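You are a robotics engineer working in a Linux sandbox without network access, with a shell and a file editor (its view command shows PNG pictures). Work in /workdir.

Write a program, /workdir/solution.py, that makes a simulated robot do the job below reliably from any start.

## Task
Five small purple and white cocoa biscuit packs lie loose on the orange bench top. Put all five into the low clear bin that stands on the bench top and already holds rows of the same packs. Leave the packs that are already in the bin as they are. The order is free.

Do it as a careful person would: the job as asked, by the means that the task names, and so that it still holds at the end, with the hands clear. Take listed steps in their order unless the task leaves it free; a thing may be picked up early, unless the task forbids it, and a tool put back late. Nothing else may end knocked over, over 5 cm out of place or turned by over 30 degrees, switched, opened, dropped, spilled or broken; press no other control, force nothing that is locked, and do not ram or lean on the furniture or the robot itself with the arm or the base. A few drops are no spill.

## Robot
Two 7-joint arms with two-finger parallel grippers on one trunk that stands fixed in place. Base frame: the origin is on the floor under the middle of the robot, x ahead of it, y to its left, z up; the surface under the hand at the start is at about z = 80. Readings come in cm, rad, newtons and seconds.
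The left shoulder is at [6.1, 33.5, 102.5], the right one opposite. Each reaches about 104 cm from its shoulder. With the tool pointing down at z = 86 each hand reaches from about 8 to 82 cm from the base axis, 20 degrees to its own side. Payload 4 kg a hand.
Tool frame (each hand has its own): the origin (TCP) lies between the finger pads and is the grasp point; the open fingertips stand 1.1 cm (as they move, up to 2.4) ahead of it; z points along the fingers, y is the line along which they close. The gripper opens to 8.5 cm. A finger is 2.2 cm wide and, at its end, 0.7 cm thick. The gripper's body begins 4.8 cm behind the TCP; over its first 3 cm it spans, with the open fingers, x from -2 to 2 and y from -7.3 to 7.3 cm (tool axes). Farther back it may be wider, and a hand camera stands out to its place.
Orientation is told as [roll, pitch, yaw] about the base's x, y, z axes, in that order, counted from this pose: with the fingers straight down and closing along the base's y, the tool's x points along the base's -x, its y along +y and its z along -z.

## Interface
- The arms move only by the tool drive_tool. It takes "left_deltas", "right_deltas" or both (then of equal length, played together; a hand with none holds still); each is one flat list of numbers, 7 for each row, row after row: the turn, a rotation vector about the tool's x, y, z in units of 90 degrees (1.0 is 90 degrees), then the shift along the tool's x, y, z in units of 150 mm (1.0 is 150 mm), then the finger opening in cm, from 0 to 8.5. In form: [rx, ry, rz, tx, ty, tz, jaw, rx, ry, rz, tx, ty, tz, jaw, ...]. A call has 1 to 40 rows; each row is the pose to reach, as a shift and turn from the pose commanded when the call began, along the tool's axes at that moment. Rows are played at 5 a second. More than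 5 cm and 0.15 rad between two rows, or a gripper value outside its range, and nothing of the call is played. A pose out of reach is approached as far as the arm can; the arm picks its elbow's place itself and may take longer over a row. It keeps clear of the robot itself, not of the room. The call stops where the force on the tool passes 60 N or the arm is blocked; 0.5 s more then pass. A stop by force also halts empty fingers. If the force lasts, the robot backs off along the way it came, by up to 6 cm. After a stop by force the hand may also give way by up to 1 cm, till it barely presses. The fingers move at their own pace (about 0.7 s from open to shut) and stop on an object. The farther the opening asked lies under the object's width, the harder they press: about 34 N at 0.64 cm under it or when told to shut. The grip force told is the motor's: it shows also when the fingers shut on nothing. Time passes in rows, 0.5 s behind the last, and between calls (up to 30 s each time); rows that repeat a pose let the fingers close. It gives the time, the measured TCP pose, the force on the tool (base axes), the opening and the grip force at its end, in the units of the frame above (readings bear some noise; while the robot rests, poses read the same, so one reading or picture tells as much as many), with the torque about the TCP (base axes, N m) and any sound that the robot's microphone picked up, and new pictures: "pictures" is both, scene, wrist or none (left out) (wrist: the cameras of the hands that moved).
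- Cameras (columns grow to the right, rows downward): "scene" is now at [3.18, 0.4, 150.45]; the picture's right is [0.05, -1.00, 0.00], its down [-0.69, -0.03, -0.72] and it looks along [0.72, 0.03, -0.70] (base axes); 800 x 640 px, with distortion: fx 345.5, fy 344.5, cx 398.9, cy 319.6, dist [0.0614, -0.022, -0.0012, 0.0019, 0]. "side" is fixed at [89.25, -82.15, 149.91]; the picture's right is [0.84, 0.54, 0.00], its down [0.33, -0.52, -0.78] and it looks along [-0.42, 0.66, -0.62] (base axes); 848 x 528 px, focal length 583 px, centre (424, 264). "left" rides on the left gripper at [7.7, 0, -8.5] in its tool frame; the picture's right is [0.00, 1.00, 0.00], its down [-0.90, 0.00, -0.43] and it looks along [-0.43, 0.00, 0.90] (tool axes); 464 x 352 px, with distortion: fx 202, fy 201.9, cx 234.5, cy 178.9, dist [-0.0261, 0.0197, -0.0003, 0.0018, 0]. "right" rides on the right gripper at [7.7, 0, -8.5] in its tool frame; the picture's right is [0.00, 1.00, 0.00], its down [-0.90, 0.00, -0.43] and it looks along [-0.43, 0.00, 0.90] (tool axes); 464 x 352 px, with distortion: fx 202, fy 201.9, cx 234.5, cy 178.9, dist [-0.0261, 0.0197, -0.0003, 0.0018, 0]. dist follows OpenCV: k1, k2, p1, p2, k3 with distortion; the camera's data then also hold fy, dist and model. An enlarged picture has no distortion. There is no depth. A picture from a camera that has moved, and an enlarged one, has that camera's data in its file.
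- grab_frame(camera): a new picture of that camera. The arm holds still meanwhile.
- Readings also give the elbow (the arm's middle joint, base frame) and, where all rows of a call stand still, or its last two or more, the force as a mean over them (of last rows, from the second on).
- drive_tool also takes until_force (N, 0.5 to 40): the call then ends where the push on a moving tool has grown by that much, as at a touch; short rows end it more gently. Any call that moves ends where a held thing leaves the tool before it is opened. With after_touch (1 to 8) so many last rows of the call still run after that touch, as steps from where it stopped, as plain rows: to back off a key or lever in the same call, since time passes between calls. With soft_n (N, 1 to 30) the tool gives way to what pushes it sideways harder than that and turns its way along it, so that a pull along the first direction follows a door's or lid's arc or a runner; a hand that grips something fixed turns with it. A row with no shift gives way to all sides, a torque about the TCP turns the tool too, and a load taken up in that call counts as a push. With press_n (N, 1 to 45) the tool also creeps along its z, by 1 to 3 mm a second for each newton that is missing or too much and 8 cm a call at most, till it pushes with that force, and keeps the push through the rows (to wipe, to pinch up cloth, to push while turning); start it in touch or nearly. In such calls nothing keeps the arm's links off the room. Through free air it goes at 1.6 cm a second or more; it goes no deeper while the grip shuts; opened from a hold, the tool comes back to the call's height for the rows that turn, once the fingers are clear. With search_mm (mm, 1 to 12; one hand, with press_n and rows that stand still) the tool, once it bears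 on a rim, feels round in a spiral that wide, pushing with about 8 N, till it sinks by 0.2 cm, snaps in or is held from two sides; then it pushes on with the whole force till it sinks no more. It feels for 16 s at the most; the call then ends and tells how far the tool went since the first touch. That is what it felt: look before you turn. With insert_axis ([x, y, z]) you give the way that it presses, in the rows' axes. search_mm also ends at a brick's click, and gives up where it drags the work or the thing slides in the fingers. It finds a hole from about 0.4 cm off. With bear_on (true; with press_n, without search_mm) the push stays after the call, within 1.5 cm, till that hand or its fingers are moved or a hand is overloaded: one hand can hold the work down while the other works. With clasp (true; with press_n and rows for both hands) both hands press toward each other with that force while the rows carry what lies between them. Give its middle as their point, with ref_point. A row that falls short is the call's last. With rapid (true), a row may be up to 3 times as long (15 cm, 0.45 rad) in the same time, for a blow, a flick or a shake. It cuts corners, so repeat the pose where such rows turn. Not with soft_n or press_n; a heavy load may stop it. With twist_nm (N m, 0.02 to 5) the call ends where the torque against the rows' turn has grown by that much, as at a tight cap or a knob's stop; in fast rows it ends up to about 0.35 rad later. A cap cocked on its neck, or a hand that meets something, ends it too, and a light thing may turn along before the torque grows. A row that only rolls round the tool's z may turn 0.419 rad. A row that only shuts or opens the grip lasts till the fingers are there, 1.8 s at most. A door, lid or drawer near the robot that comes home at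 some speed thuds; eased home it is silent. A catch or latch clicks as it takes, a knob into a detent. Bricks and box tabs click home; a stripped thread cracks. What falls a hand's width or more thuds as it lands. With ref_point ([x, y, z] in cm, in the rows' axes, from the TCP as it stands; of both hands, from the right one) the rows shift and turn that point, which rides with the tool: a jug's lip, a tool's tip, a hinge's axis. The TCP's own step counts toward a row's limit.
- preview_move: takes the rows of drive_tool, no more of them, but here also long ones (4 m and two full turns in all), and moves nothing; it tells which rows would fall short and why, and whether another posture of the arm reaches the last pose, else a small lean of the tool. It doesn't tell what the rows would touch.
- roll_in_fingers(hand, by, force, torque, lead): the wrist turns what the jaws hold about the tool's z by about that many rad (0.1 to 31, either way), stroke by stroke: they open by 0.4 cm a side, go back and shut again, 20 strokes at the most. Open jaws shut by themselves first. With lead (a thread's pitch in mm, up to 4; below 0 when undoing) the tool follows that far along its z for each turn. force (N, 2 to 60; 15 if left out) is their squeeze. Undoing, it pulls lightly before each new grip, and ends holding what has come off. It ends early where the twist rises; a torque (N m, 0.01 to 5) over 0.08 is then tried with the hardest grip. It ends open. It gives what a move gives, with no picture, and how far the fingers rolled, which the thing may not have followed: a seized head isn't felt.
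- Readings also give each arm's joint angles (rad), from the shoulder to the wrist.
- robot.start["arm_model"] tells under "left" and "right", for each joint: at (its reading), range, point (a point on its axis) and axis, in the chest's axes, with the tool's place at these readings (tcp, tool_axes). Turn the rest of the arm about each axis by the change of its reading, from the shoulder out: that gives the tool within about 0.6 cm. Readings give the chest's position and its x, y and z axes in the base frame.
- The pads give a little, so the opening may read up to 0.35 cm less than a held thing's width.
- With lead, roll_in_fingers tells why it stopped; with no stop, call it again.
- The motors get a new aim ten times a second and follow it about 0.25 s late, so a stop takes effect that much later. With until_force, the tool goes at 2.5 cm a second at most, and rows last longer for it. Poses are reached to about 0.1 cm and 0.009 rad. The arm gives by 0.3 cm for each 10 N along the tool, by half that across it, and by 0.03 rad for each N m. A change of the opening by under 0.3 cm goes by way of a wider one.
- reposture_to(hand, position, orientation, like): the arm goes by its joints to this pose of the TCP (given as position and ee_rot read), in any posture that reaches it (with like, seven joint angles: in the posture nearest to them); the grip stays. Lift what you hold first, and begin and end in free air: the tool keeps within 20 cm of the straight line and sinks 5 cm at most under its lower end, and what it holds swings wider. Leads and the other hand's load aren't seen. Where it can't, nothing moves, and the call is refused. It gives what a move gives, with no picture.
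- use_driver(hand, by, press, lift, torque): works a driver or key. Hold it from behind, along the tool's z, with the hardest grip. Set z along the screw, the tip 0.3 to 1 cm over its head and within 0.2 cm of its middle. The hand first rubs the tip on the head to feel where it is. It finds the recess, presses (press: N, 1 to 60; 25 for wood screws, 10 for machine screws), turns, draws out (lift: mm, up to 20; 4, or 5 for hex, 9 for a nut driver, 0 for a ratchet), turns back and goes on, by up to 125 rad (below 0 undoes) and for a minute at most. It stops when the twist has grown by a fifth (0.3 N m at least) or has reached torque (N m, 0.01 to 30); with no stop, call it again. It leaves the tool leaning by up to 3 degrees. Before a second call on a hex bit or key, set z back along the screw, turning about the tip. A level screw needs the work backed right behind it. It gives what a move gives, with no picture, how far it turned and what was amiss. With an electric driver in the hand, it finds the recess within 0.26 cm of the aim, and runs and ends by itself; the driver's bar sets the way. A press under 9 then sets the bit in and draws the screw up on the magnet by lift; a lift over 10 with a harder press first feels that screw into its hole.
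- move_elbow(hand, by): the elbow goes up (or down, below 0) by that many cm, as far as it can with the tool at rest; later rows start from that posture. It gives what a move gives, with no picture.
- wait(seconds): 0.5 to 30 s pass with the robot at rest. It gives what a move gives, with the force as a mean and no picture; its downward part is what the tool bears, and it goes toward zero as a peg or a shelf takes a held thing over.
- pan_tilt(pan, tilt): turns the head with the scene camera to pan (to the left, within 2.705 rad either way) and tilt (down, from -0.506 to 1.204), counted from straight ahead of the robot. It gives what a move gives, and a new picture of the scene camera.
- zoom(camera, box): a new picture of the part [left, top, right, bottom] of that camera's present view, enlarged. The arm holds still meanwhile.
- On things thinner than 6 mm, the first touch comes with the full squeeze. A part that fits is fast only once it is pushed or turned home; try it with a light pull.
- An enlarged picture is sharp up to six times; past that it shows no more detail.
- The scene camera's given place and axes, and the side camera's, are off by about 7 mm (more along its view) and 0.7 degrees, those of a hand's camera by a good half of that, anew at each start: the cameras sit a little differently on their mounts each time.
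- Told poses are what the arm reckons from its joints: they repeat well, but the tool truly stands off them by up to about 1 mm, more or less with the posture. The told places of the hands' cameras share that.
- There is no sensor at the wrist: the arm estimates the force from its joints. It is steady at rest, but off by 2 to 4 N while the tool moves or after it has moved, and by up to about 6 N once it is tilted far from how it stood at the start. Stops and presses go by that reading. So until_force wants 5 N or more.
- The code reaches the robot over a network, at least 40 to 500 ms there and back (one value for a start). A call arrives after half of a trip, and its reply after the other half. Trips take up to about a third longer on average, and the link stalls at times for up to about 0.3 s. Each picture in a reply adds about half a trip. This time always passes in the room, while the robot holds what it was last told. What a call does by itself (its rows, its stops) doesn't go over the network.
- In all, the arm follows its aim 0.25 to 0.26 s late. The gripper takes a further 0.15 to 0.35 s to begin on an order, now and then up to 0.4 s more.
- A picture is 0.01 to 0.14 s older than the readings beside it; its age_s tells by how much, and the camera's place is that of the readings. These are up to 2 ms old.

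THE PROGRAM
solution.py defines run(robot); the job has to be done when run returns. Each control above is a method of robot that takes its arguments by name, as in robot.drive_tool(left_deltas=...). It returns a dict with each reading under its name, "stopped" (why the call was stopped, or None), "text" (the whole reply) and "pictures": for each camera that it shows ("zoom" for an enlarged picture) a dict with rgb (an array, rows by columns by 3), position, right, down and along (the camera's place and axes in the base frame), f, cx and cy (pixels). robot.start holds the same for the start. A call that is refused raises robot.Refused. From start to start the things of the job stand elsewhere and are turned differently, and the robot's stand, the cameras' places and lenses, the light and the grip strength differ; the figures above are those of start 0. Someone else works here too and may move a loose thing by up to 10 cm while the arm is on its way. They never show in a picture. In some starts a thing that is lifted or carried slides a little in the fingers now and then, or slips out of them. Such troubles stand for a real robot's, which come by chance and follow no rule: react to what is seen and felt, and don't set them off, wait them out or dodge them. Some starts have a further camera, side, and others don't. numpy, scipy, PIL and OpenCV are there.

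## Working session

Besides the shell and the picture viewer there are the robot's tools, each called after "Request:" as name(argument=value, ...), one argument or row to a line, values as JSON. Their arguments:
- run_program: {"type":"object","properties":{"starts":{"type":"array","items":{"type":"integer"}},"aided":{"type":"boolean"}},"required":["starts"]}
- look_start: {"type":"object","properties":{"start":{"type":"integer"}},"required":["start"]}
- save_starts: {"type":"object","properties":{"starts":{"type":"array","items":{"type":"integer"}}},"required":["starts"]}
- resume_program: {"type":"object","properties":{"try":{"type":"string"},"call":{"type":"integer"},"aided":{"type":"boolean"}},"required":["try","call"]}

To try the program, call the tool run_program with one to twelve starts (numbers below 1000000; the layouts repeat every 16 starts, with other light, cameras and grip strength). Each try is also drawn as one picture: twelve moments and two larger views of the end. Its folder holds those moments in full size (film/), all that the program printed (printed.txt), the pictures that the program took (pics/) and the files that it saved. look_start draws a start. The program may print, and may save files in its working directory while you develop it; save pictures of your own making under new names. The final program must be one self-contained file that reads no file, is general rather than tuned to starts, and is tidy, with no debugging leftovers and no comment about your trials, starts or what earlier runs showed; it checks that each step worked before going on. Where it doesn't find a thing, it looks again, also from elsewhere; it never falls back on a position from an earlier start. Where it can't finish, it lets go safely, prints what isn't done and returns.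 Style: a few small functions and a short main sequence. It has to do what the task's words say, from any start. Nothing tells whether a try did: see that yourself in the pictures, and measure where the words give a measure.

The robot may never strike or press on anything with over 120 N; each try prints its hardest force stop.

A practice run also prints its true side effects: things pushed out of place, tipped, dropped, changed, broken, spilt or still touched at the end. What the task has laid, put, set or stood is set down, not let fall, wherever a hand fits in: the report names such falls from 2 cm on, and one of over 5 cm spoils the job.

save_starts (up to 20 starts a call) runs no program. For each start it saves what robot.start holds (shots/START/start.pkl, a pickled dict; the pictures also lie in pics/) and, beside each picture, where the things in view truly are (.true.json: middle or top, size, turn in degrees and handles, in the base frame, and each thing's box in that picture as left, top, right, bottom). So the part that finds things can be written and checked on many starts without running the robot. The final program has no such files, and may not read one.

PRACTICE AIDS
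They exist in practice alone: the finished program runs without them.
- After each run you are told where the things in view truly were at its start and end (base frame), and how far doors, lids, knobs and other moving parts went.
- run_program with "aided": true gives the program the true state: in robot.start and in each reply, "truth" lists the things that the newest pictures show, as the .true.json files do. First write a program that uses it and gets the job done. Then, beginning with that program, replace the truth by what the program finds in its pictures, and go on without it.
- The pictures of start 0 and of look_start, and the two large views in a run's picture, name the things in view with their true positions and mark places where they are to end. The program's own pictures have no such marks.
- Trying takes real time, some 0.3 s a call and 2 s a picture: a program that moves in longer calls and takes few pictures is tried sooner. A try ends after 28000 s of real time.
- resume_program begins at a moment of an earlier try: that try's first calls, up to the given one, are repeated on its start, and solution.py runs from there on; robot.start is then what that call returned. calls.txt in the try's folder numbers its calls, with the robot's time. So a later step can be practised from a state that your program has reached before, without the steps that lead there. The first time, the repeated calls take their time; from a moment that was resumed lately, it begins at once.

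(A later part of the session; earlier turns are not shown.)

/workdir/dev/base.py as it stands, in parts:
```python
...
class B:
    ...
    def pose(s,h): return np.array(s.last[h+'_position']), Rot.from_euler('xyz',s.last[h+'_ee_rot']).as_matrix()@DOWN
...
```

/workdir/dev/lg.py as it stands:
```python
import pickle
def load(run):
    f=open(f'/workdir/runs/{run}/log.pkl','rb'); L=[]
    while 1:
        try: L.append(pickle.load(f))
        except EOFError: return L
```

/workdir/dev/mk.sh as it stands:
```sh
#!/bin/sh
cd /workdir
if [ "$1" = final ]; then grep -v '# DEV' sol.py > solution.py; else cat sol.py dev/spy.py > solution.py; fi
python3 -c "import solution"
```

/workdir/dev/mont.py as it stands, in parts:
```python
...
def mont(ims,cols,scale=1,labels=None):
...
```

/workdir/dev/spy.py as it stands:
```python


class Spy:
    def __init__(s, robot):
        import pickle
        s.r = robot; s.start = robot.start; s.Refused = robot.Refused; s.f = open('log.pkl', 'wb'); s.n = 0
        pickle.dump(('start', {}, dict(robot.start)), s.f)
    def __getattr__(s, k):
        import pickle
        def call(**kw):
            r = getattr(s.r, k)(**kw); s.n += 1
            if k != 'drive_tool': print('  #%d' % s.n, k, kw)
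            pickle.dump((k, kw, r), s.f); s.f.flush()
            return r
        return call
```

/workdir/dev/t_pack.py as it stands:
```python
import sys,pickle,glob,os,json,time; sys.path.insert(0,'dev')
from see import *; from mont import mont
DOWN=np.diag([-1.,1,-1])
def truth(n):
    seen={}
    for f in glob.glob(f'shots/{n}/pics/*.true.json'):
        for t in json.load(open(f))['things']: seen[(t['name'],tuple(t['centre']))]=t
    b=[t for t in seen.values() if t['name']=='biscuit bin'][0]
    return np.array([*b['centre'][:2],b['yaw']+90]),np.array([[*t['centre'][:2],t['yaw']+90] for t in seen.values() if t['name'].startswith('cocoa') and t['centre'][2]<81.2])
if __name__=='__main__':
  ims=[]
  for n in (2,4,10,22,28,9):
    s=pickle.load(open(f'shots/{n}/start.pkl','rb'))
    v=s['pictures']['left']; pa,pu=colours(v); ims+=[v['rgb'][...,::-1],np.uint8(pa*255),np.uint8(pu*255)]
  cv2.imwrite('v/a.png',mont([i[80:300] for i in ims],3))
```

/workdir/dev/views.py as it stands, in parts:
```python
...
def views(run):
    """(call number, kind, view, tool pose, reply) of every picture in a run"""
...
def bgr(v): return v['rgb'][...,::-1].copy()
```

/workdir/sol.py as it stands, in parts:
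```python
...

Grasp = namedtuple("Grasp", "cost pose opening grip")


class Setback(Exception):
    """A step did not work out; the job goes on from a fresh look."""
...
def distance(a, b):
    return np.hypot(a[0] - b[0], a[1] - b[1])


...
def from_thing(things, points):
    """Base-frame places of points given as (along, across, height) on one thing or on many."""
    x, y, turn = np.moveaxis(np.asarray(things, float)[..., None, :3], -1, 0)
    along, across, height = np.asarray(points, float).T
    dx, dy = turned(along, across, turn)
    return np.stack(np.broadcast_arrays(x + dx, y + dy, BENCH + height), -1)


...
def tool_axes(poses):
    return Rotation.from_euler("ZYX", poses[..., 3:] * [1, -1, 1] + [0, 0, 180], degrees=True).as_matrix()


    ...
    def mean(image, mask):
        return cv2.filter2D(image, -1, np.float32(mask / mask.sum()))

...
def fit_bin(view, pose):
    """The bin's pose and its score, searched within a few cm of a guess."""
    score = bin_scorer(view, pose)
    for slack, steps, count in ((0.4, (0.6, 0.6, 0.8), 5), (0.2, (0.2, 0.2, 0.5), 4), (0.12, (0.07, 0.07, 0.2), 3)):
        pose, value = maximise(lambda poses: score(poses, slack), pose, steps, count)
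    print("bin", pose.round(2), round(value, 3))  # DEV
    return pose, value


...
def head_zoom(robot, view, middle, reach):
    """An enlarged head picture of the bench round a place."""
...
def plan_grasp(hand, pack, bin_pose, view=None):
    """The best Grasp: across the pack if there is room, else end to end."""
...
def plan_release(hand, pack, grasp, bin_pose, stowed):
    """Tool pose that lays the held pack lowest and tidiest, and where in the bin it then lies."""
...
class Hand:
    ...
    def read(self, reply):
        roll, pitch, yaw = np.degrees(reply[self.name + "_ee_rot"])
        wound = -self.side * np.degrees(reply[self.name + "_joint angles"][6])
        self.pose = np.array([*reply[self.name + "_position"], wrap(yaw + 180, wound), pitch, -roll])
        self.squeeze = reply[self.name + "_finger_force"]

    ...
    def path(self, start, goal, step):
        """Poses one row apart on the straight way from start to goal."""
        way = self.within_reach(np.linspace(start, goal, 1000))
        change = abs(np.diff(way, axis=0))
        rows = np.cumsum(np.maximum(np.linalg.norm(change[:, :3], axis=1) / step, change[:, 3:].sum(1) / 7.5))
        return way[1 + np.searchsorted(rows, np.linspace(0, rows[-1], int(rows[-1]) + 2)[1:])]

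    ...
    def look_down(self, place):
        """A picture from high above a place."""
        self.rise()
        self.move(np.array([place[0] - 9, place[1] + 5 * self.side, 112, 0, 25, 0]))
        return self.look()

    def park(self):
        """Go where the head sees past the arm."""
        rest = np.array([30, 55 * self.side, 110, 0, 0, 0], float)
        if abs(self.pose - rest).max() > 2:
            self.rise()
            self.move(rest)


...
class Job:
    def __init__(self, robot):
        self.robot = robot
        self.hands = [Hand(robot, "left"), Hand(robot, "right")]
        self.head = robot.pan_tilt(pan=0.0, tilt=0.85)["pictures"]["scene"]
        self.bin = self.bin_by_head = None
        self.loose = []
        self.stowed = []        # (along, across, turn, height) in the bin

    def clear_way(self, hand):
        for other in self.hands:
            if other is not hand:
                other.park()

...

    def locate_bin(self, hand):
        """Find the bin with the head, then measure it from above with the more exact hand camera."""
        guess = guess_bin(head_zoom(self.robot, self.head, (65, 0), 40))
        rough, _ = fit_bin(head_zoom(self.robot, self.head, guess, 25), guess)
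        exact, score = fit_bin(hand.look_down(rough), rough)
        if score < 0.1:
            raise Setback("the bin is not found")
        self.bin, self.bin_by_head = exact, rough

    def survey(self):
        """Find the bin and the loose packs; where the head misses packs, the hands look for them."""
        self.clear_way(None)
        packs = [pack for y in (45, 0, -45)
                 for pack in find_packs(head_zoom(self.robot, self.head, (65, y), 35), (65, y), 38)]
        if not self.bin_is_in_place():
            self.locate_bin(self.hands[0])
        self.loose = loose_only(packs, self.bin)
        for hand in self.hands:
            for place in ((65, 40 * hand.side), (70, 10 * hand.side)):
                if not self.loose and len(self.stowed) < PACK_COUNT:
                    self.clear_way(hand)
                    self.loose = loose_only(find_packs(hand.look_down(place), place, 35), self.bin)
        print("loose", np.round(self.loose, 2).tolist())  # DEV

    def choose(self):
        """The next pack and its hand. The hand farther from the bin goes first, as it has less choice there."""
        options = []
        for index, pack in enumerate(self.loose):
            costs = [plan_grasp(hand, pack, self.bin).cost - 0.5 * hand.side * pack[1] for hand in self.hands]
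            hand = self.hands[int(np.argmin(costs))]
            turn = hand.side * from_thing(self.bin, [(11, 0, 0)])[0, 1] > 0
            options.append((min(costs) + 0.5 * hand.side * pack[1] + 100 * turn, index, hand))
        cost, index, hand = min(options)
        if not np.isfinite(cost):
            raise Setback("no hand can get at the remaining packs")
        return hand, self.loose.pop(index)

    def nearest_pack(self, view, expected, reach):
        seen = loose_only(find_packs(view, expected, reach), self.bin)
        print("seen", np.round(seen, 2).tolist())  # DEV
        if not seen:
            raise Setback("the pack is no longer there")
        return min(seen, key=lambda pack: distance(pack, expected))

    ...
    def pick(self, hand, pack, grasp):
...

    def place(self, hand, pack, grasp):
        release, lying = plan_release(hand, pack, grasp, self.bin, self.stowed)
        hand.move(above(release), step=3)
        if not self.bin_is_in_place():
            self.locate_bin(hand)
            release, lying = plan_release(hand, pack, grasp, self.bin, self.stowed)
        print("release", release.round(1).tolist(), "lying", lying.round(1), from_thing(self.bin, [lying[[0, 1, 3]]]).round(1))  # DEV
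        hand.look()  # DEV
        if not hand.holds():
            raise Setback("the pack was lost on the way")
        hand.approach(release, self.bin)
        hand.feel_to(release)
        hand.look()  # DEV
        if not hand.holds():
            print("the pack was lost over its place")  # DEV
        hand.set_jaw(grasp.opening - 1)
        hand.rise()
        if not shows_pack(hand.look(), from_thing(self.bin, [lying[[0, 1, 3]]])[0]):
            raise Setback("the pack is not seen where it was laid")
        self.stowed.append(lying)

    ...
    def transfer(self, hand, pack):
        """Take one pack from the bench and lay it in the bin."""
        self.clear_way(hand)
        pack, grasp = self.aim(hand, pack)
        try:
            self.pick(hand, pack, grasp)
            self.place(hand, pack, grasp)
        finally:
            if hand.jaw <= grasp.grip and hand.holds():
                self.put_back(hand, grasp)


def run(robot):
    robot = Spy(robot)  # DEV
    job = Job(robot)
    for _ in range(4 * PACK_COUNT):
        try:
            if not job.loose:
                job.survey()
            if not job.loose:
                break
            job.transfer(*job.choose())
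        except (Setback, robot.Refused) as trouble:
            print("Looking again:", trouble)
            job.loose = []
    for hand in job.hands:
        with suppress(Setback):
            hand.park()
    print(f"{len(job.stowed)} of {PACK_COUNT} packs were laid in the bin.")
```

```bash
cd /workdir && grep -n "def guess_bin" -A 20 sol.py && cat dev/fake.py && cat dev/t_rand.py
```

```text
258:def guess_bin(view):
259-    """Rough pose of the bin: the block of packs on the bench gives the place, the edges give the turn."""
260-    spots = grid(np.arange(20, 105, 0.5), np.arange(-75, 75, 0.5), [BENCH + 4]).reshape(170, -1, 3)
261-    pale, purple = colours(view)
262-    tint = np.maximum(purple, 0)
263-    shares = [ndimage.uniform_filter(sample(view, image * bench_top(view), spots), 40)
264-              for image in (tint, pale * (1 - tint))]
265-    x, y, _ = spots.reshape(-1, 3)[np.argmax(shares[0] * shares[1] ** 2)]
266-    poses = grid(x + np.arange(-6, 7), y + np.arange(-6, 7), np.arange(-180, 180, 3))
267-    poses[:, :2] = from_thing(poses, [(8, 0, 0)])[:, 0, :2]
268-    stock = grid(np.arange(-17, 0, 4), [-9, -3.9, 3.9, 9], [4])
269-    values = bin_scorer(view, (x, y))(poses, 0.4)
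270-    values += sample(view, 0.2 * (pale + purple), from_thing(poses, stock)).mean(-1)
271-    guess_bin.dbg = spots, shares[0] * shares[1] ** 2, poses, values  # DEV
272-    return poses[values.argmax()]
273-
274-
275-def head_zoom(robot, view, middle, reach):
276-    """An enlarged head picture of the bench round a place."""
277-    pixels = project(view, grid(middle[0] + np.array([-reach, reach]), middle[1] + np.array([-reach, reach]),
278-                                [BENCH, BENCH + RIM]))
# kinematics-only stand-in: checks row limits and conventions, with perception replaced by truth
import sys; sys.path[:0]=['.','dev']
import numpy as np, pickle, sol
from scipy.spatial.transform import Rotation as Rot
from t_pack import truth
DOWN=np.diag([-1.,1,-1]); sol.Spy=lambda r:r
class Fake:
    class Refused(Exception): pass
    def __init__(s,n):
        s.start=pickle.load(open(f'shots/{n}/start.pkl','rb')); s.t=0; s.calls=0
        s.P={h:(np.array(s.start[h+'_position']),Rot.from_euler('xyz',s.start[h+'_ee_rot']).as_matrix()@DOWN) for h in('left','right')}; s.w={'left':8.5,'right':8.5}
    def reply(s):
        r={'clock':s.t,'stopped':None,'pictures':s.start['pictures']}; s.calls+=1
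        for h,(p,R) in s.P.items():
            r[h+'_position']=list(p+np.random.normal(0,.05,3)); r[h+'_ee_rot']=list(Rot.from_matrix(R@DOWN).as_euler('xyz')+np.random.normal(0,.003,3)); r[h+'_width']=s.w[h]; r[h+'_finger_force']=1.0; r[h+"_wrist_force"]=[0,0,0]; r[h+"_joint angles"]=[0]*7
        return r
    def drive_tool(s,left_deltas=None,right_deltas=None,**k):
        for h,d in(('left',left_deltas),('right',right_deltas)):
            if d is None: continue
            d=np.array(d).reshape(-1,7); assert len(d)<=40
            q=Rot.from_rotvec(np.vstack([np.zeros(3),d[:,:3]])*np.pi/2); t=np.vstack([np.zeros(3),d[:,3:6]])*15
            assert (q[:-1].inv()*q[1:]).magnitude().max()<.15,(q[:-1].inv()*q[1:]).magnitude(); assert np.linalg.norm(np.diff(t,axis=0),axis=1).max()<5
            p,R=s.P[h]; s.P[h]=(p+R@t[-1],R@q[-1].as_matrix()); s.w[h]=d[-1,6]; s.t+=len(d)/5+.8
        return s.reply()
    def grab_frame(s,camera): s.t+=.4; return s.reply()
    def pan_tilt(s,**k): s.t+=1; return s.reply()
    def zoom(s,**k): s.t+=.4; return {'pictures':{'zoom':s.start['pictures']['scene']}}
if __name__=='__main__':
  import io,contextlib
  for n in (0,2,9):
    b,P=truth(n); left=[np.r_[p,1] for p in P]; f=Fake(n)
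    sol.camera_offset=lambda *a:np.zeros(3); sol.guess_bin=lambda v:b; sol.fit_bin=lambda v,p:(b,1); sol.shows_pack=lambda *a:True
    sol.clutter=lambda v:np.zeros((10,10))
    sol.find_packs=lambda v,m,r:[p for p in left if abs(p[:2]-m[:2]).max()<r]
    old=sol.Job.transfer
    def tr(j,h,p): old(j,h,p); left[:]=[q for q in left if q is not p]
    sol.Job.transfer=tr; o=io.StringIO()
    with contextlib.redirect_stdout(o): sol.run(f)
    sol.Job.transfer=old; print(n,round(f.t),f.calls,[l for l in o.getvalue().split('\n') if 'Look' in l or 'laid' in l])
import sys; sys.path[:0]=['.','dev']
from t_plan import *
rng=np.random.default_rng(int(sys.argv[1])); O=[]; ims=[]
def rect(t,h): return from_thing(t,line(*[(h[0]*a,h[1]*b,0) for a,b in ((1,1),(1,-1),(-1,-1),(-1,1),(1,1))],step=.5))
for n in range(int(sys.argv[2])):
    d=rng.choice([0,5,10])
    while 1:
        b=np.array([rng.uniform(52,78),rng.uniform(-16,6),rng.uniform(-180,180) if rng.random()<.6 else rng.normal(0,20)]); r=rect(b,BIN)
        if r[:,0].min()>33+d and r[:,0].max()<90+d: break
    P=[]
    while len(P)<5:
        p=np.array([rng.uniform(42+d,86),rng.uniform(10,46) if len(P)<3 else rng.uniform(-56,-18),rng.uniform(0,180)]); r=rect(p,PACK)
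        if gap_to_bin(b,r).min()>1.2 and all(beyond(PACK,*to_thing(q,r)[:2]).min()>1 for q in P): P.append(p)
    im,o=sim(b,P); O+=o; ims.append(im)
O=np.array(O); print(len(O),'of',5*len(ims),'end grips',(O[:,0]>8).sum(),'grasp clr',np.sort(O[:,1])[:10].round(1),'rel clr',np.sort(O[:,2])[:10].round(1),'rest',np.sort(O[:,3])[-10:].round(1))
cv2.imwrite('v/b.png',mont(ims[:30],6,.8))
```

```bash
cd /workdir && python3 - <<'E'
import re,glob,collections,numpy as np
R=collections.defaultdict(list)
for f in glob.glob('runs/*/printed.txt'):
    for l in open(f):
        m=re.match(r'\s+[\d.]+ (left|right) \[.*?\] ([\d.]+) ([\d.]+) \[',l)
        if m and float(m[2])<6 and 'start13' not in f: R[round(float(m[2])*2)/2].append(float(m[3]))
for w in sorted(R): print(w,len(R[w]),np.percentile(R[w],[0,5,25,50,75,100]).round(2))
E
tail -30 runs/007_start0/printed.txt | cut -c1-150
```

```text
1.5 3 [2.1  2.16 2.4  2.7  2.75 2.8 ]
2.0 6 [1.1  1.15 1.4  1.7  1.78 2.3 ]
2.5 34 [0.4  0.53 0.9  1.1  1.48 2.  ]
3.0 346 [0.  0.4 0.7 1.  1.2 2. ]
3.5 8 [0.4  0.5  0.92 1.1  1.25 1.9 ]
4.0 42 [0.   0.1  0.32 0.6  1.08 1.4 ]
grip 34.0 [60.81, 30.04, 82.8] 2.85 1.7 [-0.3, -0.8, 0.6] None [{'name': 'cocoa biscuit pack', 'centre': [61.1, 30.1, 81.2], 'corners': [[64.6, 27.3, 
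lift 35.2 [60.76, 30.07, 85.1] 2.8 1.1 [1.3, -0.4, -1.7] None [{'name': 'cocoa biscuit pack', 'centre': [61.1, 30.1, 83.3], 'corners': [[64.6, 27.4, 8
lift 36.5 [60.76, 30.1, 89.99] 2.8 1.2 [0.9, -1.1, -1.7] None [{'name': 'cocoa biscuit pack', 'centre': [61.1, 30.1, 88.2], 'corners': [[64.6, 27.4, 8
shake 40.7 [60.79, 30.1, 89.99] 2.8 1.3 [-0.2, 0.2, -0.1] None [{'name': 'cocoa biscuit pack', 'centre': [61.1, 30.1, 88.2], 'corners': [[64.6, 27.4, 
```

```bash
cd /workdir && python3 - <<'E'
s=open('sol.py').read()
def rep(a,b):
    global s
    assert s.count(a)==1,(s.count(a),a)
    s=s.replace(a,b)
rep('''def guess_bin(view):
    """Rough pose of the bin: the block of packs on the bench gives the place, the edges give the turn."""''',
'''def guess_bin(view):
    """Four rough poses for the bin round the block of packs on the bench, a quarter turn apart."""''')
rep('''    guess_bin.dbg = spots, shares[0] * shares[1] ** 2, poses, values  # DEV
    return poses[values.argmax()]
''','''    quarters = (poses[:, 2] - poses[values.argmax(), 2] + 45) // 90 % 4
    return [poses[np.where(quarters == quarter, values, -np.inf).argmax()] for quarter in range(4)]
''')
rep('''    print("bin", pose.round(2), round(value, 3))  # DEV
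    return pose, value
''','''    print("bin", pose.round(2), round(value, 3))  # DEV
    return Fit(pose, value)
''')
rep('''Grasp = namedtuple("Grasp", "cost pose opening grip")
''','''Fit = namedtuple("Fit", "pose score")
Grasp = namedtuple("Grasp", "cost pose opening grip")
''')
rep(s[s.index('    def locate_bin'):s.index('    def survey')],'''    def locate_bin(self, hand):
        """Find the bin with the head, then measure it from above with the more exact hand camera."""
        self.clear_way(None)
        guesses = guess_bin(head_zoom(self.robot, self.head, (65, 0), 40))
        view = head_zoom(self.robot, self.head, np.mean(guesses, 0), 30)
        for rough in sorted((fit_bin(view, guess) for guess in guesses), key=lambda fit: -fit.score)[:2]:
            from_above = hand.look_down(rough.pose)
            exact = fit_bin(from_above, rough.pose)
            if exact.score > 0.15:
                self.bin, self.bin_by_head = exact.pose, rough.pose
                return
        raise Setback("the bin is not found")

''')
open('sol.py','w').write(s)
E
grep -h "^bin" runs/010_start15/printed.txt runs/009_start9/printed.txt runs/009_start10/printed.txt runs/009_start6/printed.txt
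```

```text
bin [70.27 -0.33 -0.3 ] 0.197
bin [70.34 -0.86  0.5 ] 0.303
bin [70.27 -0.33 -0.3 ] 0.191
bin [70.27 -0.33 -0.3 ] 0.186
bin [70.27 -0.33 -0.3 ] 0.187
bin [70.27 -0.33 -0.3 ] 0.18
bin [70.27 -1.    0.  ] 0.153
bin [70.2  -0.33 -0.3 ] 0.183
bin [  69.3    -8.16 -169.6 ] 0.281
bin [  70.7    -9.49 -169.4 ] 0.22
bin [  69.3    -8.03 -169.2 ] 0.246
bin [  69.3    -8.03 -169.2 ] 0.252
bin [  69.37   -8.16 -169.8 ] 0.209
bin [  69.37   -8.23 -169.8 ] 0.202
bin [  69.3    -8.09 -169.4 ] 0.206
bin [  69.3    -8.09 -169.4 ] 0.225
bin [67.53 -5.46  5.8 ] 0.345
bin [65.33 -6.13  5.8 ] 0.139
bin [67.46 -5.39  5.8 ] 0.34
bin [67.53 -5.39  5.8 ] 0.324
bin [67.53 -5.46  5.8 ] 0.332
bin [67.53 -5.39  5.8 ] 0.326
bin [67.53 -5.46  5.8 ] 0.329
bin [67.46 -5.46  5.8 ] 0.247
bin [67.53 -5.39  5.8 ] 0.326
bin [ 72.47 -13.73   2.1 ] 0.206
bin [ 73.14 -13.2    2.9 ] 0.237
bin [ 72.47 -13.73   2.3 ] 0.202
bin [ 72.47 -13.73   2.3 ] 0.2
bin [ 72.47 -13.73   2.3 ] 0.214
bin [ 72.47 -13.73   2.1 ] 0.232
bin [ 72.47 -13.73   2.3 ] 0.186
bin [ 72.47 -13.73   2.3 ] 0.229
```

```bash
cd /workdir && python3 - <<'E'
s=open('sol.py').read()
def rep(a,b):
    global s
    assert s.count(a)==1,(s.count(a),a)
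    s=s.replace(a,b)
rep(s[s.index('    def locate_bin'):s.index('    def survey')],'''    def locate_bin(self, hand):
        """Find the bin with the head, then measure it from above with the more exact hand camera."""
        self.clear_way(None)
        guesses = guess_bin(head_zoom(self.robot, self.head, (65, 0), 40))
        view = head_zoom(self.robot, self.head, np.mean(guesses, 0), 30)
        rough = [fit_bin(view, guess) for guess in guesses]
        likeliest = np.argmax([fit.score for fit in rough])
        for shift in (0, -6, 6):
            view = hand.look_down(rough[likeliest].pose[:2] + shift)
            exact = [fit_bin(view, fit.pose) for fit in rough]
            before, likeliest = likeliest, np.argmax([a.score + b.score for a, b in zip(rough, exact)])
            if likeliest == before and exact[likeliest].score > 0.13:
                self.bin, self.bin_by_head = exact[likeliest].pose, rough[likeliest].pose
                return
        raise Setback("the bin is not found")

''')
rep('''        self.stowed = []        # (along, across, turn, height) in the bin
''','''        self.stowed = []        # (along, across, turn, height) in the bin
        self.tried = []         # (hand, pack)
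''')
rep(s[s.index('    def choose'):s.index('    def nearest_pack')],'''    def choose(self):
        """The next pack and its hand. The hand farther from the bin goes first, as it has less choice there."""
        options = []
        for index, pack in enumerate(self.loose):
            tried = [hand for hand, place in self.tried if distance(place, pack) < 3]
            costs = [plan_grasp(hand, pack, self.bin).cost + 20 * tried.count(hand) + max(-hand.side * pack[1], 0)
                     for hand in self.hands]
            hand = self.hands[int(np.argmin(costs))]
            nearer = hand.side * from_thing(self.bin, [(11, 0, 0)])[0, 1] > 0
            options.append((min(costs) + 100 * nearer + 200 * len(tried), index, hand))
        cost, index, hand = min(options)
        if not np.isfinite(cost):
            raise Setback("no hand can get at the remaining packs")
        self.tried.append((hand, self.loose.pop(index)))
        return self.tried[-1]

''')
rep('''    def place(self, hand, pack, grasp):
        release, lying = plan_release(hand, pack, grasp, self.bin, self.stowed)
''','''    def place(self, hand, pack, grasp, release, lying):
''')
rep('''        try:
            self.pick(hand, pack, grasp)
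            self.place(hand, pack, grasp)
''','''        release, lying = plan_release(hand, pack, grasp, self.bin, self.stowed)
        try:
            self.pick(hand, pack, grasp)
            self.place(hand, pack, grasp, release, lying)
''')
rep('''    for hand in job.hands:
        with suppress(Setback):
            hand.park()
''','''    job.hands[0].look_down(from_thing(job.bin, [(6, 0, 0)])[0])  # DEV
    for hand in job.hands:
        with suppress(Setback):
            hand.park()
''')
# quieter DEV prints: they go to a file
open('sol.py','w').write(s)
p=open('dev/spy.py').read()
if '_print' not in p:
    p+='''
_print = print
def print(*a):
    _print(*a, file=open('dev.txt', 'a'))
    if not str(a[0]).startswith(('  ', 'bin', 'seen', 'grasp', 'release', 'shows', 'loose')): _print(*a)
'''
open('dev/spy.py','w').write(p)
f=open('dev/fake.py').read()
f=f.replace("sol.guess_bin=lambda v:b; sol.fit_bin=lambda v,p:(b,1)","sol.guess_bin=lambda v:[b]*4; sol.fit_bin=lambda v,p:sol.Fit(b,1)")
open('dev/fake.py','w').write(f)
E
python3 dev/fake.py && dev/mk.sh && rm -f dev.txt
```

```text
0 193 107 ['5 of 5 packs were laid in the bin.']
2 197 107 ['5 of 5 packs were laid in the bin.']
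9 188 107 ['5 of 5 packs were laid in the bin.']
```

Request:
run_program(
  starts=[13,16,17,18,19,20,21,22,25,29,31,41],
  aided=true,
)

```text
start 13: the program ran to its end; ended at 220 s after 123 calls; force stops 0; side effects: none; picture: runs/011_start13/film.png
truly, at the start (base frame, cm): cocoa biscuit pack middle [47.3, -29.2, 81.0], turned -141.0 degrees; biscuit bin middle [73.4, -6.3, 85.7], turned 103.0 degrees; cocoa biscuit pack middle [75.0, 25.0, 81.0], turned -90.0 degrees; cocoa biscuit pack middle [66.0, 35.0, 81.0], turned -90.0 degrees; cocoa biscuit pack middle [53.8, 38.0, 81.0], turned -9.0 degrees; cocoa biscuit pack middle [74.4, -35.9, 81.0], turned -112.0 degrees
truly, at the end (base frame, cm): cocoa biscuit pack middle [63.4, -1.3, 81.6]; biscuit bin middle [73.4, -6.3, 85.7], turned 103.0 degrees; cocoa biscuit pack middle [57.9, -6.6, 81.4]; cocoa biscuit pack middle [65.9, -8.0, 81.4]; cocoa biscuit pack middle [66.6, -15.3, 81.5]; cocoa biscuit pack middle [59.2, -12.1, 81.5]
truly, parts that move: left bench drawer slides from 0 (shut) to 380 (open) mm: 0 at the start, 0 to 0 on the way, 0 at the end; scan key slides from 0 (shut) to 2 (open) mm: -0 at the start, -0 to -0 on the way, -0 at the end; right bench drawer slides from 0 (shut) to 380 (open) mm: 0 at the start, 0 to 0 on the way, 0 at the end
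offset left [-0.045, -0.03, 0.444]
offset right [-0.072, -0.211, 0.43]
5 of 5 packs were laid in the bin.

start 16: the program ran to its end; ended at 199 s after 121 calls; force stops 0; side effects: none; picture: runs/011_start16/film.png
truly, at the start (base frame, cm): cocoa biscuit pack middle [70.1, -37.9, 81.0], turned -66.0 degrees; biscuit bin middle [63.1, -8.8, 85.7], turned -123.0 degrees; cocoa biscuit pack middle [70.0, 20.0, 81.0], turned -90.0 degrees; cocoa biscuit pack middle [61.0, 30.0, 81.0], turned -90.0 degrees; cocoa biscuit pack middle [45.3, 37.5, 81.0], turned -49.0 degrees; cocoa biscuit pack middle [54.3, -44.1, 81.0], turned 43.0 degrees; cocoa biscuit pack middle [53.3, 6.8, 82.7], turned 147.0 degrees; cocoa biscuit pack middle [55.5, 5.3, 82.7], turned 147.0 degrees; cocoa biscuit pack middle [49.1, 0.3, 82.7], turned 147.0 degrees; cocoa biscuit pack middle [57.7, 3.9, 82.7], turned 147.0 degrees; cocoa biscuit pack middle [51.3, -1.2, 82.7], turned 147.0 degrees; cocoa biscuit pack middle [53.5, -2.7, 82.7], turned 147.0 degrees; cocoa biscuit pack middle [60.0, 2.5, 82.7], turned 147.0 degrees; cocoa biscuit pack middle [44.8, -6.2, 82.7], turned 147.0 degrees; cocoa biscuit pack middle [55.8, -4.1, 82.7], turned 147.0 degrees; cocoa biscuit pack middle [47.1, -7.7, 82.7], turned 147.0 degrees
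truly, at the end (base frame, cm): cocoa biscuit pack middle [74.4, -7.2, 81.5]; biscuit bin middle [63.1, -8.8, 85.7], turned -123.0 degrees; cocoa biscuit pack middle [77.6, -14.5, 81.4]; cocoa biscuit pack middle [69.8, -13.0, 81.4]; cocoa biscuit pack middle [74.1, -19.9, 81.4]; cocoa biscuit pack middle [66.3, -19.3, 81.4]
truly, parts that move: left bench drawer slides from 0 (shut) to 380 (open) mm: 0 at the start, 0 to 0 on the way, 0 at the end; scan key slides from 0 (shut) to 2 (open) mm: -0 at the start, -0 to -0 on the way, -0 at the end; right bench drawer slides from 0 (shut) to 380 (open) mm: 0 at the start, 0 to 0 on the way, 0 at the end
offset left [-0.061, -0.36, -0.428]
offset right [-0.146, 0.51, -0.668]
5 of 5 packs were laid in the bin.

start 17: the program ran to its end; ended at 214 s after 133 calls; force stops 0; side effects: none; picture: runs/011_start17/film.png
truly, at the start (base frame, cm): cocoa biscuit pack middle [70.1, -42.0, 81.0], turned -94.0 degrees; biscuit bin middle [70.1, -6.5, 85.7], turned 89.0 degrees; cocoa biscuit pack middle [75.0, 15.0, 81.0], turned -90.0 degrees; cocoa biscuit pack middle [66.0, 25.0, 81.0], turned -90.0 degrees; cocoa biscuit pack middle [50.0, 30.0, 81.0], turned 115.0 degrees; cocoa biscuit pack middle [77.6, -54.1, 81.0], turned -99.0 degrees
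truly, at the end (base frame, cm): cocoa biscuit pack middle [61.5, -13.7, 81.5]; biscuit bin middle [70.1, -6.5, 85.7], turned 89.0 degrees; cocoa biscuit pack middle [55.0, -9.8, 81.4]; cocoa biscuit pack middle [62.1, -6.6, 81.4]; cocoa biscuit pack middle [54.9, -3.2, 81.4]; cocoa biscuit pack middle [61.7, 0.9, 81.5]
truly, parts that move: left bench drawer slides from 0 (shut) to 380 (open) mm: 0 at the start, 0 to 0 on the way, 0 at the end; scan key slides from 0 (shut) to 2 (open) mm: -0 at the start, -0 to -0 on the way, -0 at the end; right bench drawer slides from 0 (shut) to 380 (open) mm: 0 at the start, 0 to 0 on the way, 0 at the end
offset left [0.022, -0.3, -0.255]
offset right [-0.617, -0.06, 0.04]
Looking again: the pack has moved
5 of 5 packs were laid in the bin.

start 18: the program ran to its end; ended at 225 s after 137 calls; force stops 0; side effects: none; picture: runs/011_start18/film.png
truly, at the start (base frame, cm): cocoa biscuit pack middle [77.7, -24.0, 81.0], turned -18.0 degrees; biscuit bin middle [56.4, 3.7, 85.7], turned 176.0 degrees; cocoa biscuit pack middle [75.0, 20.0, 81.0], turned -90.0 degrees; cocoa biscuit pack middle [66.0, 30.0, 81.0], turned -90.0 degrees; cocoa biscuit pack middle [69.5, 40.6, 81.0], turned 97.0 degrees; cocoa biscuit pack middle [77.2, -41.4, 81.0], turned -89.0 degrees; cocoa biscuit pack middle [48.6, 3.6, 81.4], turned 85.0 degrees; cocoa biscuit pack middle [48.9, 7.3, 82.3], turned 86.0 degrees; cocoa biscuit pack middle [56.4, 3.1, 81.4], turned 86.0 degrees; cocoa biscuit pack middle [56.6, 6.7, 82.3], turned 86.0 degrees; cocoa biscuit pack middle [49.0, 10.2, 82.6], turned 86.0 degrees; cocoa biscuit pack middle [56.8, 9.6, 82.6], turned 86.0 degrees; cocoa biscuit pack middle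 [49.3, 12.9, 82.7], turned 86.0 degrees; cocoa biscuit pack middle [64.1, 2.5, 81.4], turned 86.0 degrees; cocoa biscuit pack middle [64.3, 6.1, 82.3], turned 86.0 degrees; cocoa biscuit pack middle [57.1, 12.4, 82.7], turned 86.0 degrees
truly, at the end (base frame, cm): cocoa biscuit pack middle [62.3, -5.1, 81.5]; biscuit bin middle [56.4, 3.7, 85.7], turned 176.0 degrees; cocoa biscuit pack middle [58.3, -11.6, 81.5]; cocoa biscuit pack middle [51.9, -11.2, 81.4]; cocoa biscuit pack middle [55.9, -3.9, 81.5]; cocoa biscuit pack middle [48.3, -4.1, 81.5]
truly, parts that move: left bench drawer slides from 0 (shut) to 380 (open) mm: 0 at the start, 0 to 0 on the way, 0 at the end; scan key slides from 0 (shut) to 2 (open) mm: -0 at the start, -0 to -0 on the way, -0 at the end; right bench drawer slides from 0 (shut) to 380 (open) mm: 0 at the start, 0 to 0 on the way, 0 at the end
offset left [-0.107, 0.48, 0.016]
offset right [-0.033, 0.33, -0.281]
Looking again: the pack has moved
5 of 5 packs were laid in the bin.

start 19: the program ran to its end; ended at 216 s after 122 calls; force stops 0; side effects: none; picture: runs/011_start19/film.png
truly, at the start (base frame, cm): cocoa biscuit pack middle [73.8, -48.0, 81.0], turned -179.0 degrees; biscuit bin middle [57.0, 1.4, 85.7], turned -87.0 degrees; cocoa biscuit pack middle [75.0, 20.0, 81.0], turned -90.0 degrees; cocoa biscuit pack middle [66.0, 30.0, 81.0], turned -90.0 degrees; cocoa biscuit pack middle [52.1, 21.2, 81.0], turned -53.0 degrees; cocoa biscuit pack middle [67.2, -29.6, 81.0], turned -46.0 degrees; cocoa biscuit pack middle [42.5, 8.3, 82.7], turned -176.0 degrees; cocoa biscuit pack middle [39.9, 8.1, 82.7], turned -176.0 degrees; cocoa biscuit pack middle [45.2, 8.4, 82.7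], turned -176.0 degrees; cocoa biscuit pack middle [47.8, 8.7, 82.7], turned -176.0 degrees; cocoa biscuit pack middle [50.6, 8.8, 82.6], turned -176.0 degrees; cocoa biscuit pack middle [53.5, 8.9, 82.3], turned -176.0 degrees; cocoa biscuit pack middle [43.0, 0.5, 82.7], turned -176.0 degrees; cocoa biscuit pack middle [40.3, 0.4, 82.7], turned -176.0 degrees; cocoa biscuit pack middle [45.6, 0.7, 82.7], turned -176.0 degrees; cocoa biscuit pack middle [48.3, 0.9, 82.7], turned -176.0 degrees
truly, at the end (base frame, cm): cocoa biscuit pack middle [71.2, 5.6, 81.4]; biscuit bin middle [57.0, 1.4, 85.7], turned -87.0 degrees; cocoa biscuit pack middle [64.9, 9.5, 81.4]; cocoa biscuit pack middle [64.4, 1.8, 81.5]; cocoa biscuit pack middle [65.9, -5.5, 81.5]; cocoa biscuit pack middle [72.4, -0.4, 81.4]
truly, parts that move: right bench drawer slides from 0 (shut) to 380 (open) mm: 0 at the start, 0 to 0 on the way, 0 at the end; scan key slides from 0 (shut) to 2 (open) mm: -0 at the start, -0 to -0 on the way, -0 at the end; left bench drawer slides from 0 (shut) to 380 (open) mm: 0 at the start, 0 to 0 on the way, 0 at the end
offset left [0.293, -0.27, -0.126]
offset right [-0.439, -0.18, 0.921]
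5 of 5 packs were laid in the bin.

start 20: the program ran to its end; ended at 249 s after 133 calls; force stops 0; side effects: none; picture: runs/011_start20/film.png
truly, at the start (base frame, cm): cocoa biscuit pack middle [45.7, -55.3, 81.0], turned 165.0 degrees; biscuit bin middle [71.6, -11.3, 85.7], turned -114.0 degrees; cocoa biscuit pack middle [75.0, 15.0, 81.0], turned -90.0 degrees; cocoa biscuit pack middle [66.0, 25.0, 81.0], turned -90.0 degrees; cocoa biscuit pack middle [52.6, 30.8, 81.0], turned -63.0 degrees; cocoa biscuit pack middle [75.5, -43.1, 81.0], turned 82.0 degrees; cocoa biscuit pack middle [59.5, 2.6, 82.7], turned 156.0 degrees; cocoa biscuit pack middle [61.9, 1.5, 82.7], turned 156.0 degrees; cocoa biscuit pack middle [56.4, -4.5, 82.7], turned 156.0 degrees; cocoa biscuit pack middle [64.4, 0.4, 82.7], turned 156.0 degrees; cocoa biscuit pack middle [58.8, -5.6, 82.7], turned 156.0 degrees; cocoa biscuit pack middle [61.2, -6.7, 82.7], turned 156.0 degrees; cocoa biscuit pack middle [53.1, -11.6, 82.7], turned 156.0 degrees; cocoa biscuit pack middle [66.8, -0.6, 82.7], turned 156.0 degrees; cocoa biscuit pack middle [55.6, -12.7, 82.7], turned 156.0 degrees; cocoa biscuit pack middle [63.7, -7.7, 82.7], turned 156.0 degrees
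truly, at the end (base frame, cm): cocoa biscuit pack middle [76.6, -21.9, 81.5]; biscuit bin middle [71.6, -11.3, 85.7], turned -114.0 degrees; cocoa biscuit pack middle [81.7, -9.2, 81.5]; cocoa biscuit pack middle [78.9, -14.7, 81.4]; cocoa biscuit pack middle [86.9, -14.5, 81.5]; cocoa biscuit pack middle [83.9, -20.6, 81.4]
truly, parts that move: left bench drawer slides from 0 (shut) to 380 (open) mm: 0 at the start, 0 to 0 on the way, 0 at the end; scan key slides from 0 (shut) to 2 (open) mm: -0 at the start, -0 to -0 on the way, -0 at the end; right bench drawer slides from 0 (shut) to 380 (open) mm: 0 at the start, 0 to 0 on the way, 0 at the end
offset left [0.399, 0.06, -0.209]
offset right [-0.448, 0.12, 0.451]
Looking again: the pack has moved
5 of 5 packs were laid in the bin.

start 21: the program ran to its end; ended at 222 s after 123 calls; force stops 0; side effects: none; picture: runs/011_start21/film.png
truly, at the start (base frame, cm): cocoa biscuit pack middle [46.7, -26.3, 81.0], turned 43.0 degrees; biscuit bin middle [59.3, -1.0, 85.7], turned -85.0 degrees; cocoa biscuit pack middle [70.0, 20.0, 81.0], turned -90.0 degrees; cocoa biscuit pack middle [61.0, 30.0, 81.0], turned -90.0 degrees; cocoa biscuit pack middle [54.8, 41.6, 81.0], turned -92.0 degrees; cocoa biscuit pack middle [63.0, -49.1, 81.0], turned -176.0 degrees; cocoa biscuit pack middle [43.3, -10.2, 82.7], turned -175.0 degrees; cocoa biscuit pack middle [45.9, -10.0, 82.7], turned -175.0 degrees; cocoa biscuit pack middle [42.7, -2.4, 82.7], turned -175.0 degrees; cocoa biscuit pack middle [42.0, 5.3, 82.7], turned -175.0 degrees; cocoa biscuit pack middle [45.3, -2.2, 82.7], turned -175.0 degrees; cocoa biscuit pack middle [48.6, -9.7, 82.7], turned -175.0 degrees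; cocoa biscuit pack middle [44.7, 5.5, 82.7], turned -175.0 degrees; cocoa biscuit pack middle [47.3, 5.8, 82.7], turned -175.0 degrees; cocoa biscuit pack middle [50.0, 6.0, 82.7], turned -175.0 degrees; cocoa biscuit pack middle [48.0, -2.0, 82.7], turned -175.0 degrees
truly, at the end (base frame, cm): cocoa biscuit pack middle [67.3, 6.2, 81.5]; biscuit bin middle [59.3, -1.0, 85.7], turned -85.0 degrees; cocoa biscuit pack middle [74.6, -3.3, 81.4]; cocoa biscuit pack middle [74.2, 3.0, 81.4]; cocoa biscuit pack middle [66.8, -0.6, 81.5]; cocoa biscuit pack middle [68.4, -7.6, 81.4]
truly, parts that move: left bench drawer slides from 0 (shut) to 380 (open) mm: 0 at the start, 0 to 0 on the way, 0 at the end; scan key slides from 0 (shut) to 2 (open) mm: -0 at the start, -0 to -0 on the way, -0 at the end; right bench drawer slides from 0 (shut) to 380 (open) mm: 0 at the start, 0 to 0 on the way, 0 at the end
offset left [-0.374, 0.15, 0.088]
offset right [-0.568, 0.45, 1.192]
5 of 5 packs were laid in the bin.

start 22: the program ran to its end; ended at 243 s after 121 calls; force stops 0; side effects: none; picture: runs/011_start22/film.png
truly, at the start (base frame, cm): cocoa biscuit pack middle [70.8, -34.6, 81.0], turned 127.0 degrees; biscuit bin middle [73.4, -13.6, 85.7], turned -87.0 degrees; cocoa biscuit pack middle [75.0, 15.0, 81.0], turned -90.0 degrees; cocoa biscuit pack middle [66.0, 25.0, 81.0], turned -90.0 degrees; cocoa biscuit pack middle [56.3, 36.4, 81.0], turned 81.0 degrees; cocoa biscuit pack middle [75.4, -46.2, 81.0], turned 165.0 degrees; cocoa biscuit pack middle [56.3, -6.7, 82.7], turned -177.0 degrees; cocoa biscuit pack middle [59.0, -6.6, 82.7], turned -177.0 degrees; cocoa biscuit pack middle [61.6, -6.4, 82.7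], turned -177.0 degrees; cocoa biscuit pack middle [64.3, -6.2, 82.7], turned -177.0 degrees; cocoa biscuit pack middle [67.1, -6.2, 82.6], turned -177.0 degrees; cocoa biscuit pack middle [56.7, -14.4, 82.7], turned -177.0 degrees; cocoa biscuit pack middle [59.4, -14.3, 82.7], turned -177.0 degrees; cocoa biscuit pack middle [70.0, -6.0, 82.3], turned -177.0 degrees
truly, at the end (base frame, cm): cocoa biscuit pack middle [88.8, -16.3, 81.7]; biscuit bin middle [73.4, -13.6, 85.7], turned -87.0 degrees; cocoa biscuit pack middle [81.3, -12.2, 81.5]; cocoa biscuit pack middle [88.4, -9.4, 81.5]; cocoa biscuit pack middle [83.2, -19.6, 81.4]; cocoa biscuit pack middle [82.3, -5.6, 81.4]
truly, parts that move: left bench drawer slides from 0 (shut) to 380 (open) mm: 0 at the start, 0 to 0 on the way, 0 at the end; scan key slides from 0 (shut) to 2 (open) mm: -0 at the start, -0 to -0 on the way, -0 at the end; right bench drawer slides from 0 (shut) to 380 (open) mm: 0 at the start, 0 to 0 on the way, 0 at the end
offset left [-0.347, -0.03, 0.1]
offset right [0.057, 0.51, 0.16]
5 of 5 packs were laid in the bin.

start 25: the program ran to its end; ended at 241 s after 122 calls; force stops 0; side effects: none; picture: runs/011_start25/film.png
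truly, at the start (base frame, cm): cocoa biscuit pack middle [58.4, -47.0, 81.0], turned 56.0 degrees; biscuit bin middle [70.7, -9.6, 85.7], turned 101.0 degrees; cocoa biscuit pack middle [80.0, 20.0, 81.0], turned -90.0 degrees; cocoa biscuit pack middle [71.0, 30.0, 81.0], turned -90.0 degrees; cocoa biscuit pack middle [52.4, 23.7, 81.0], turned 42.0 degrees; cocoa biscuit pack middle [84.8, -44.9, 81.0], turned 104.0 degrees; cocoa biscuit pack middle [68.7, -2.1, 81.4], turned 10.0 degrees; cocoa biscuit pack middle [72.2, -1.4, 82.3], turned 10.0 degrees; cocoa biscuit pack middle [75.1, -0.8, 82.6], turned 10.0 degrees; cocoa biscuit pack middle [70.1, -9.8, 81.4], turned 11.0 degrees; cocoa biscuit pack middle [77.8, -0.4, 82.7], turned 10.0 degrees
truly, at the end (base frame, cm): cocoa biscuit pack middle [56.2, -14.7, 81.5]; biscuit bin middle [70.7, -9.6, 85.7], turned 101.0 degrees; cocoa biscuit pack middle [63.5, -18.2, 81.5]; cocoa biscuit pack middle [63.0, -11.2, 81.4]; cocoa biscuit pack middle [55.2, -8.8, 81.4]; cocoa biscuit pack middle [61.8, -3.8, 81.5]
truly, parts that move: left bench drawer slides from 0 (shut) to 380 (open) mm: 0 at the start, 0 to 0 on the way, 0 at the end; right bench drawer slides from 0 (shut) to 380 (open) mm: 0 at the start, 0 to 0 on the way, 0 at the end; scan key slides from 0 (shut) to 2 (open) mm: -0 at the start, -0 to -0 on the way, -0 at the end
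offset left [-0.284, -0.3, 0.596]
offset right [0.145, 0.719, 0.467]
5 of 5 packs were laid in the bin.

start 29: the program ran to its end; ended at 225 s after 133 calls; force stops 0; side effects: none; picture: runs/011_start29/film.png
truly, at the start (base frame, cm): cocoa biscuit pack middle [47.3, -29.2, 81.0], turned -141.0 degrees; biscuit bin middle [73.4, -6.3, 85.7], turned 103.0 degrees; cocoa biscuit pack middle [75.0, 25.0, 81.0], turned -90.0 degrees; cocoa biscuit pack middle [66.0, 35.0, 81.0], turned -90.0 degrees; cocoa biscuit pack middle [53.8, 38.0, 81.0], turned -9.0 degrees; cocoa biscuit pack middle [74.4, -35.9, 81.0], turned -112.0 degrees
truly, at the end (base frame, cm): cocoa biscuit pack middle [63.4, -1.0, 81.5]; biscuit bin middle [73.4, -6.3, 85.7], turned 103.0 degrees; cocoa biscuit pack middle [57.8, -6.2, 81.4]; cocoa biscuit pack middle [65.9, -7.9, 81.5]; cocoa biscuit pack middle [66.8, -15.2, 81.5]; cocoa biscuit pack middle [59.4, -12.2, 81.5]
truly, parts that move: left bench drawer slides from 0 (shut) to 380 (open) mm: 0 at the start, 0 to 0 on the way, 0 at the end; scan key slides from 0 (shut) to 2 (open) mm: -0 at the start, -0 to -0 on the way, -0 at the end; right bench drawer slides from 0 (shut) to 380 (open) mm: 0 at the start, 0 to 0 on the way, 0 at the end
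offset left [0.205, -0.3, -0.501]
offset right [-0.182, 0.42, 0.313]
Looking again: the pack has moved
5 of 5 packs were laid in the bin.

start 31: the program ran to its end; ended at 227 s after 123 calls; force stops 0; side effects: none; picture: runs/011_start31/film.png
truly, at the start (base frame, cm): cocoa biscuit pack middle [62.9, -22.1, 81.0], turned -96.0 degrees; biscuit bin middle [71.0, -1.0, 85.7], turned -90.0 degrees; cocoa biscuit pack middle [80.0, 25.0, 81.0], turned -90.0 degrees; cocoa biscuit pack middle [71.0, 35.0, 81.0], turned -90.0 degrees; cocoa biscuit pack middle [57.3, 27.1, 81.0], turned 53.0 degrees; cocoa biscuit pack middle [81.6, -46.2, 81.0], turned -174.0 degrees; cocoa biscuit pack middle [54.3, 6.7, 82.7], turned -180.0 degrees; cocoa biscuit pack middle [57.0, 6.7, 82.7], turned -180.0 degrees; cocoa biscuit pack middle [59.6, 6.7, 82.7], turned -180.0 degrees; cocoa biscuit pack middle [62.3, 6.8, 82.7], turned -180.0 degrees; cocoa biscuit pack middle [54.3, -1.0, 82.7], turned -180.0 degrees; cocoa biscuit pack middle [54.3, -8.8, 82.7], turned 180.0 degrees; cocoa biscuit pack middle [57.0, -1.0, 82.7], turned -180.0 degrees; cocoa biscuit pack middle [65.1, 6.7, 82.6], turned -180.0 degrees; cocoa biscuit pack middle [59.6, -1.1, 82.7], turned -180.0 degrees; cocoa biscuit pack middle [56.9, -8.8, 82.7], turned 180.0 degrees
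truly, at the end (base frame, cm): cocoa biscuit pack middle [79.3, 6.2, 81.5]; biscuit bin middle [71.0, -1.0, 85.7], turned -90.0 degrees; cocoa biscuit pack middle [85.7, 2.5, 81.4]; cocoa biscuit pack middle [78.5, -0.9, 81.4]; cocoa biscuit pack middle [85.5, -4.2, 81.5]; cocoa biscuit pack middle [79.8, -8.3, 81.4]
truly, parts that move: left bench drawer slides from 0 (shut) to 380 (open) mm: 0 at the start, 0 to 0 on the way, 0 at the end; scan key slides from 0 (shut) to 2 (open) mm: -0 at the start, -0 to -0 on the way, -0 at the end; right bench drawer slides from 0 (shut) to 380 (open) mm: 0 at the start, 0 to 0 on the way, 0 at the end
offset left [-0.185, 0.39, 0.179]
offset right [-0.171, -0.271, 0.915]
5 of 5 packs were laid in the bin.

start 41: the program ran to its end; ended at 265 s after 136 calls; force stops 0; side effects: none; picture: runs/011_start41/film.png
truly, at the start (base frame, cm): cocoa biscuit pack middle [58.4, -47.0, 81.0], turned 56.0 degrees; biscuit bin middle [70.7, -9.6, 85.7], turned 101.0 degrees; cocoa biscuit pack middle [80.0, 20.0, 81.0], turned -90.0 degrees; cocoa biscuit pack middle [71.0, 30.0, 81.0], turned -90.0 degrees; cocoa biscuit pack middle [52.4, 23.7, 81.0], turned 42.0 degrees; cocoa biscuit pack middle [84.8, -44.9, 81.0], turned 104.0 degrees; cocoa biscuit pack middle [70.1, -9.8, 81.4], turned 11.0 degrees; cocoa biscuit pack middle [71.5, -17.4, 81.4], turned 11.0 degrees; cocoa biscuit pack middle [68.7, -2.1, 81.4], turned 10.0 degrees; cocoa biscuit pack middle [73.7, -9.0, 82.3], turned 11.0 degrees; cocoa biscuit pack middle [75.1, -16.7, 82.3], turned 11.0 degrees; cocoa biscuit pack middle [72.2, -1.4, 82.3], turned 10.0 degrees
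truly, at the end (base frame, cm): cocoa biscuit pack middle [63.3, -17.8, 81.5]; biscuit bin middle [70.7, -9.6, 85.7], turned 101.0 degrees; cocoa biscuit pack middle [55.1, -8.9, 81.4]; cocoa biscuit pack middle [62.7, -10.6, 81.5]; cocoa biscuit pack middle [56.4, -15.6, 81.4]; cocoa biscuit pack middle [60.8, -3.8, 81.4]
truly, parts that move: left bench drawer slides from 0 (shut) to 380 (open) mm: 0 at the start, 0 to 0 on the way, 0 at the end; right bench drawer slides from 0 (shut) to 380 (open) mm: 0 at the start, 0 to 0 on the way, 0 at the end; scan key slides from 0 (shut) to 2 (open) mm: -0 at the start, -0 to -0 on the way, -0 at the end
offset left [-0.245, 0.061, -0.183]
offset right [-0.248, -0.119, -0.317]
Looking again: the pack has moved
5 of 5 packs were laid in the bin.
```

```bash
cd /workdir && cat > dev/t_slide2.py <<'E'
import sys; sys.path.insert(0,'/workdir/dev')
from views import *
ims=[]
for run in sys.argv[1:]:
    run=run.split('/')[-1]; L=load(run); o=[]; V=list(views(run))
    for i,k,v,p,r in V:
        if p is None or i<3: continue
        w=[x[2] for x in L[:i] if 'left_width' in x[2]][-1][k+'_width']
        if w<5:
            c=np.array([t['centre'] for t in r['truth'] if 'corners' in t] or [[0,0,0]]); d=(c-p[:3])@tool_axes(p); o.append(d[np.linalg.norm(d,axis=1).argmin()])
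    o=np.array(o).reshape(-1,3,3); print(run,np.ptp(o,axis=1).max(-1).round(1),o[:,0,2].round(1))
    ims.append(bgr(V[-1][2])[:260,90:400])
cv2.imwrite('v/a.png',mont(ims,4))
E
python3 dev/t_slide2.py runs/011_*; for r in 13 31 25 22; do grep -h "^bin" runs/011_start$r/dev.txt | awk '{printf "%s ", $NF}'; echo; done; grep -h "^shows" runs/011*/dev.txt | sort -k2 -n | head -3
```

```text
011_start13 [0.2 0.1 0.3 0.1 0.1] [1.8 1.5 1.8 1.4 1.4]
011_start16 [0.1 0.1 0.1 0.1 0.1] [1.9 1.9 1.9 1.5 1.7]
011_start17 [0.1 0.2 0.1 0.1 0.2] [1.6 1.7 1.5 1.4 1.5]
011_start18 [0.1 0.1 0.2 0.1 0.3] [1.4 1.5 1.1 1.4 1.9]
011_start19 [0.1 0.1 0.2 0.1 0.1] [1.7 1.4 1.6 1.5 1.7]
011_start20 [0.1 0.1 0.1 0.2 0.1] [1.8 1.4 1.4 2.  1.9]
011_start21 [0.2 0.1 0.1 0.2 0.2] [1.6 1.6 1.8 1.6 1.7]
011_start22 [0.1 0.1 0.1 0.1 0.1] [1.8 1.8 1.7 1.9 1.7]
011_start25 [0.1 0.1 0.1 0.1 0.2] [1.5 1.6 1.8 1.4 1.7]
011_start29 [0.1 0.2 0.2 0.1 0.1] [1.6 1.4 1.7 1.4 1.4]
011_start31 [0.1 0.1 0.1 0.1 0.1] [1.8 1.9 1.9 1.8 1.9]
011_start41 [0.1 0.2 0.1 0.1 0.1] [1.3 1.6 1.5 1.4 1.9]
0.414 0.104 0.177 0.098 0.311 0.067 0.189 0.098 0.371 0.386 0.331 0.325 0.36 0.34 
0.393 0.107 0.165 0.107 0.338 0.084 0.103 0.084 0.398 0.379 0.385 0.373 0.214 0.378 
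0.484 0.123 0.149 0.08 0.249 0.073 0.128 0.122 0.4 0.428 0.347 0.361 0.379 0.423 
0.279 0.14 0.14 0.112 0.312 0.077 0.107 0.072 0.269 0.252 0.268 0.262 0.265 0.264 
shows 0.6
shows 0.68
shows 0.68
```

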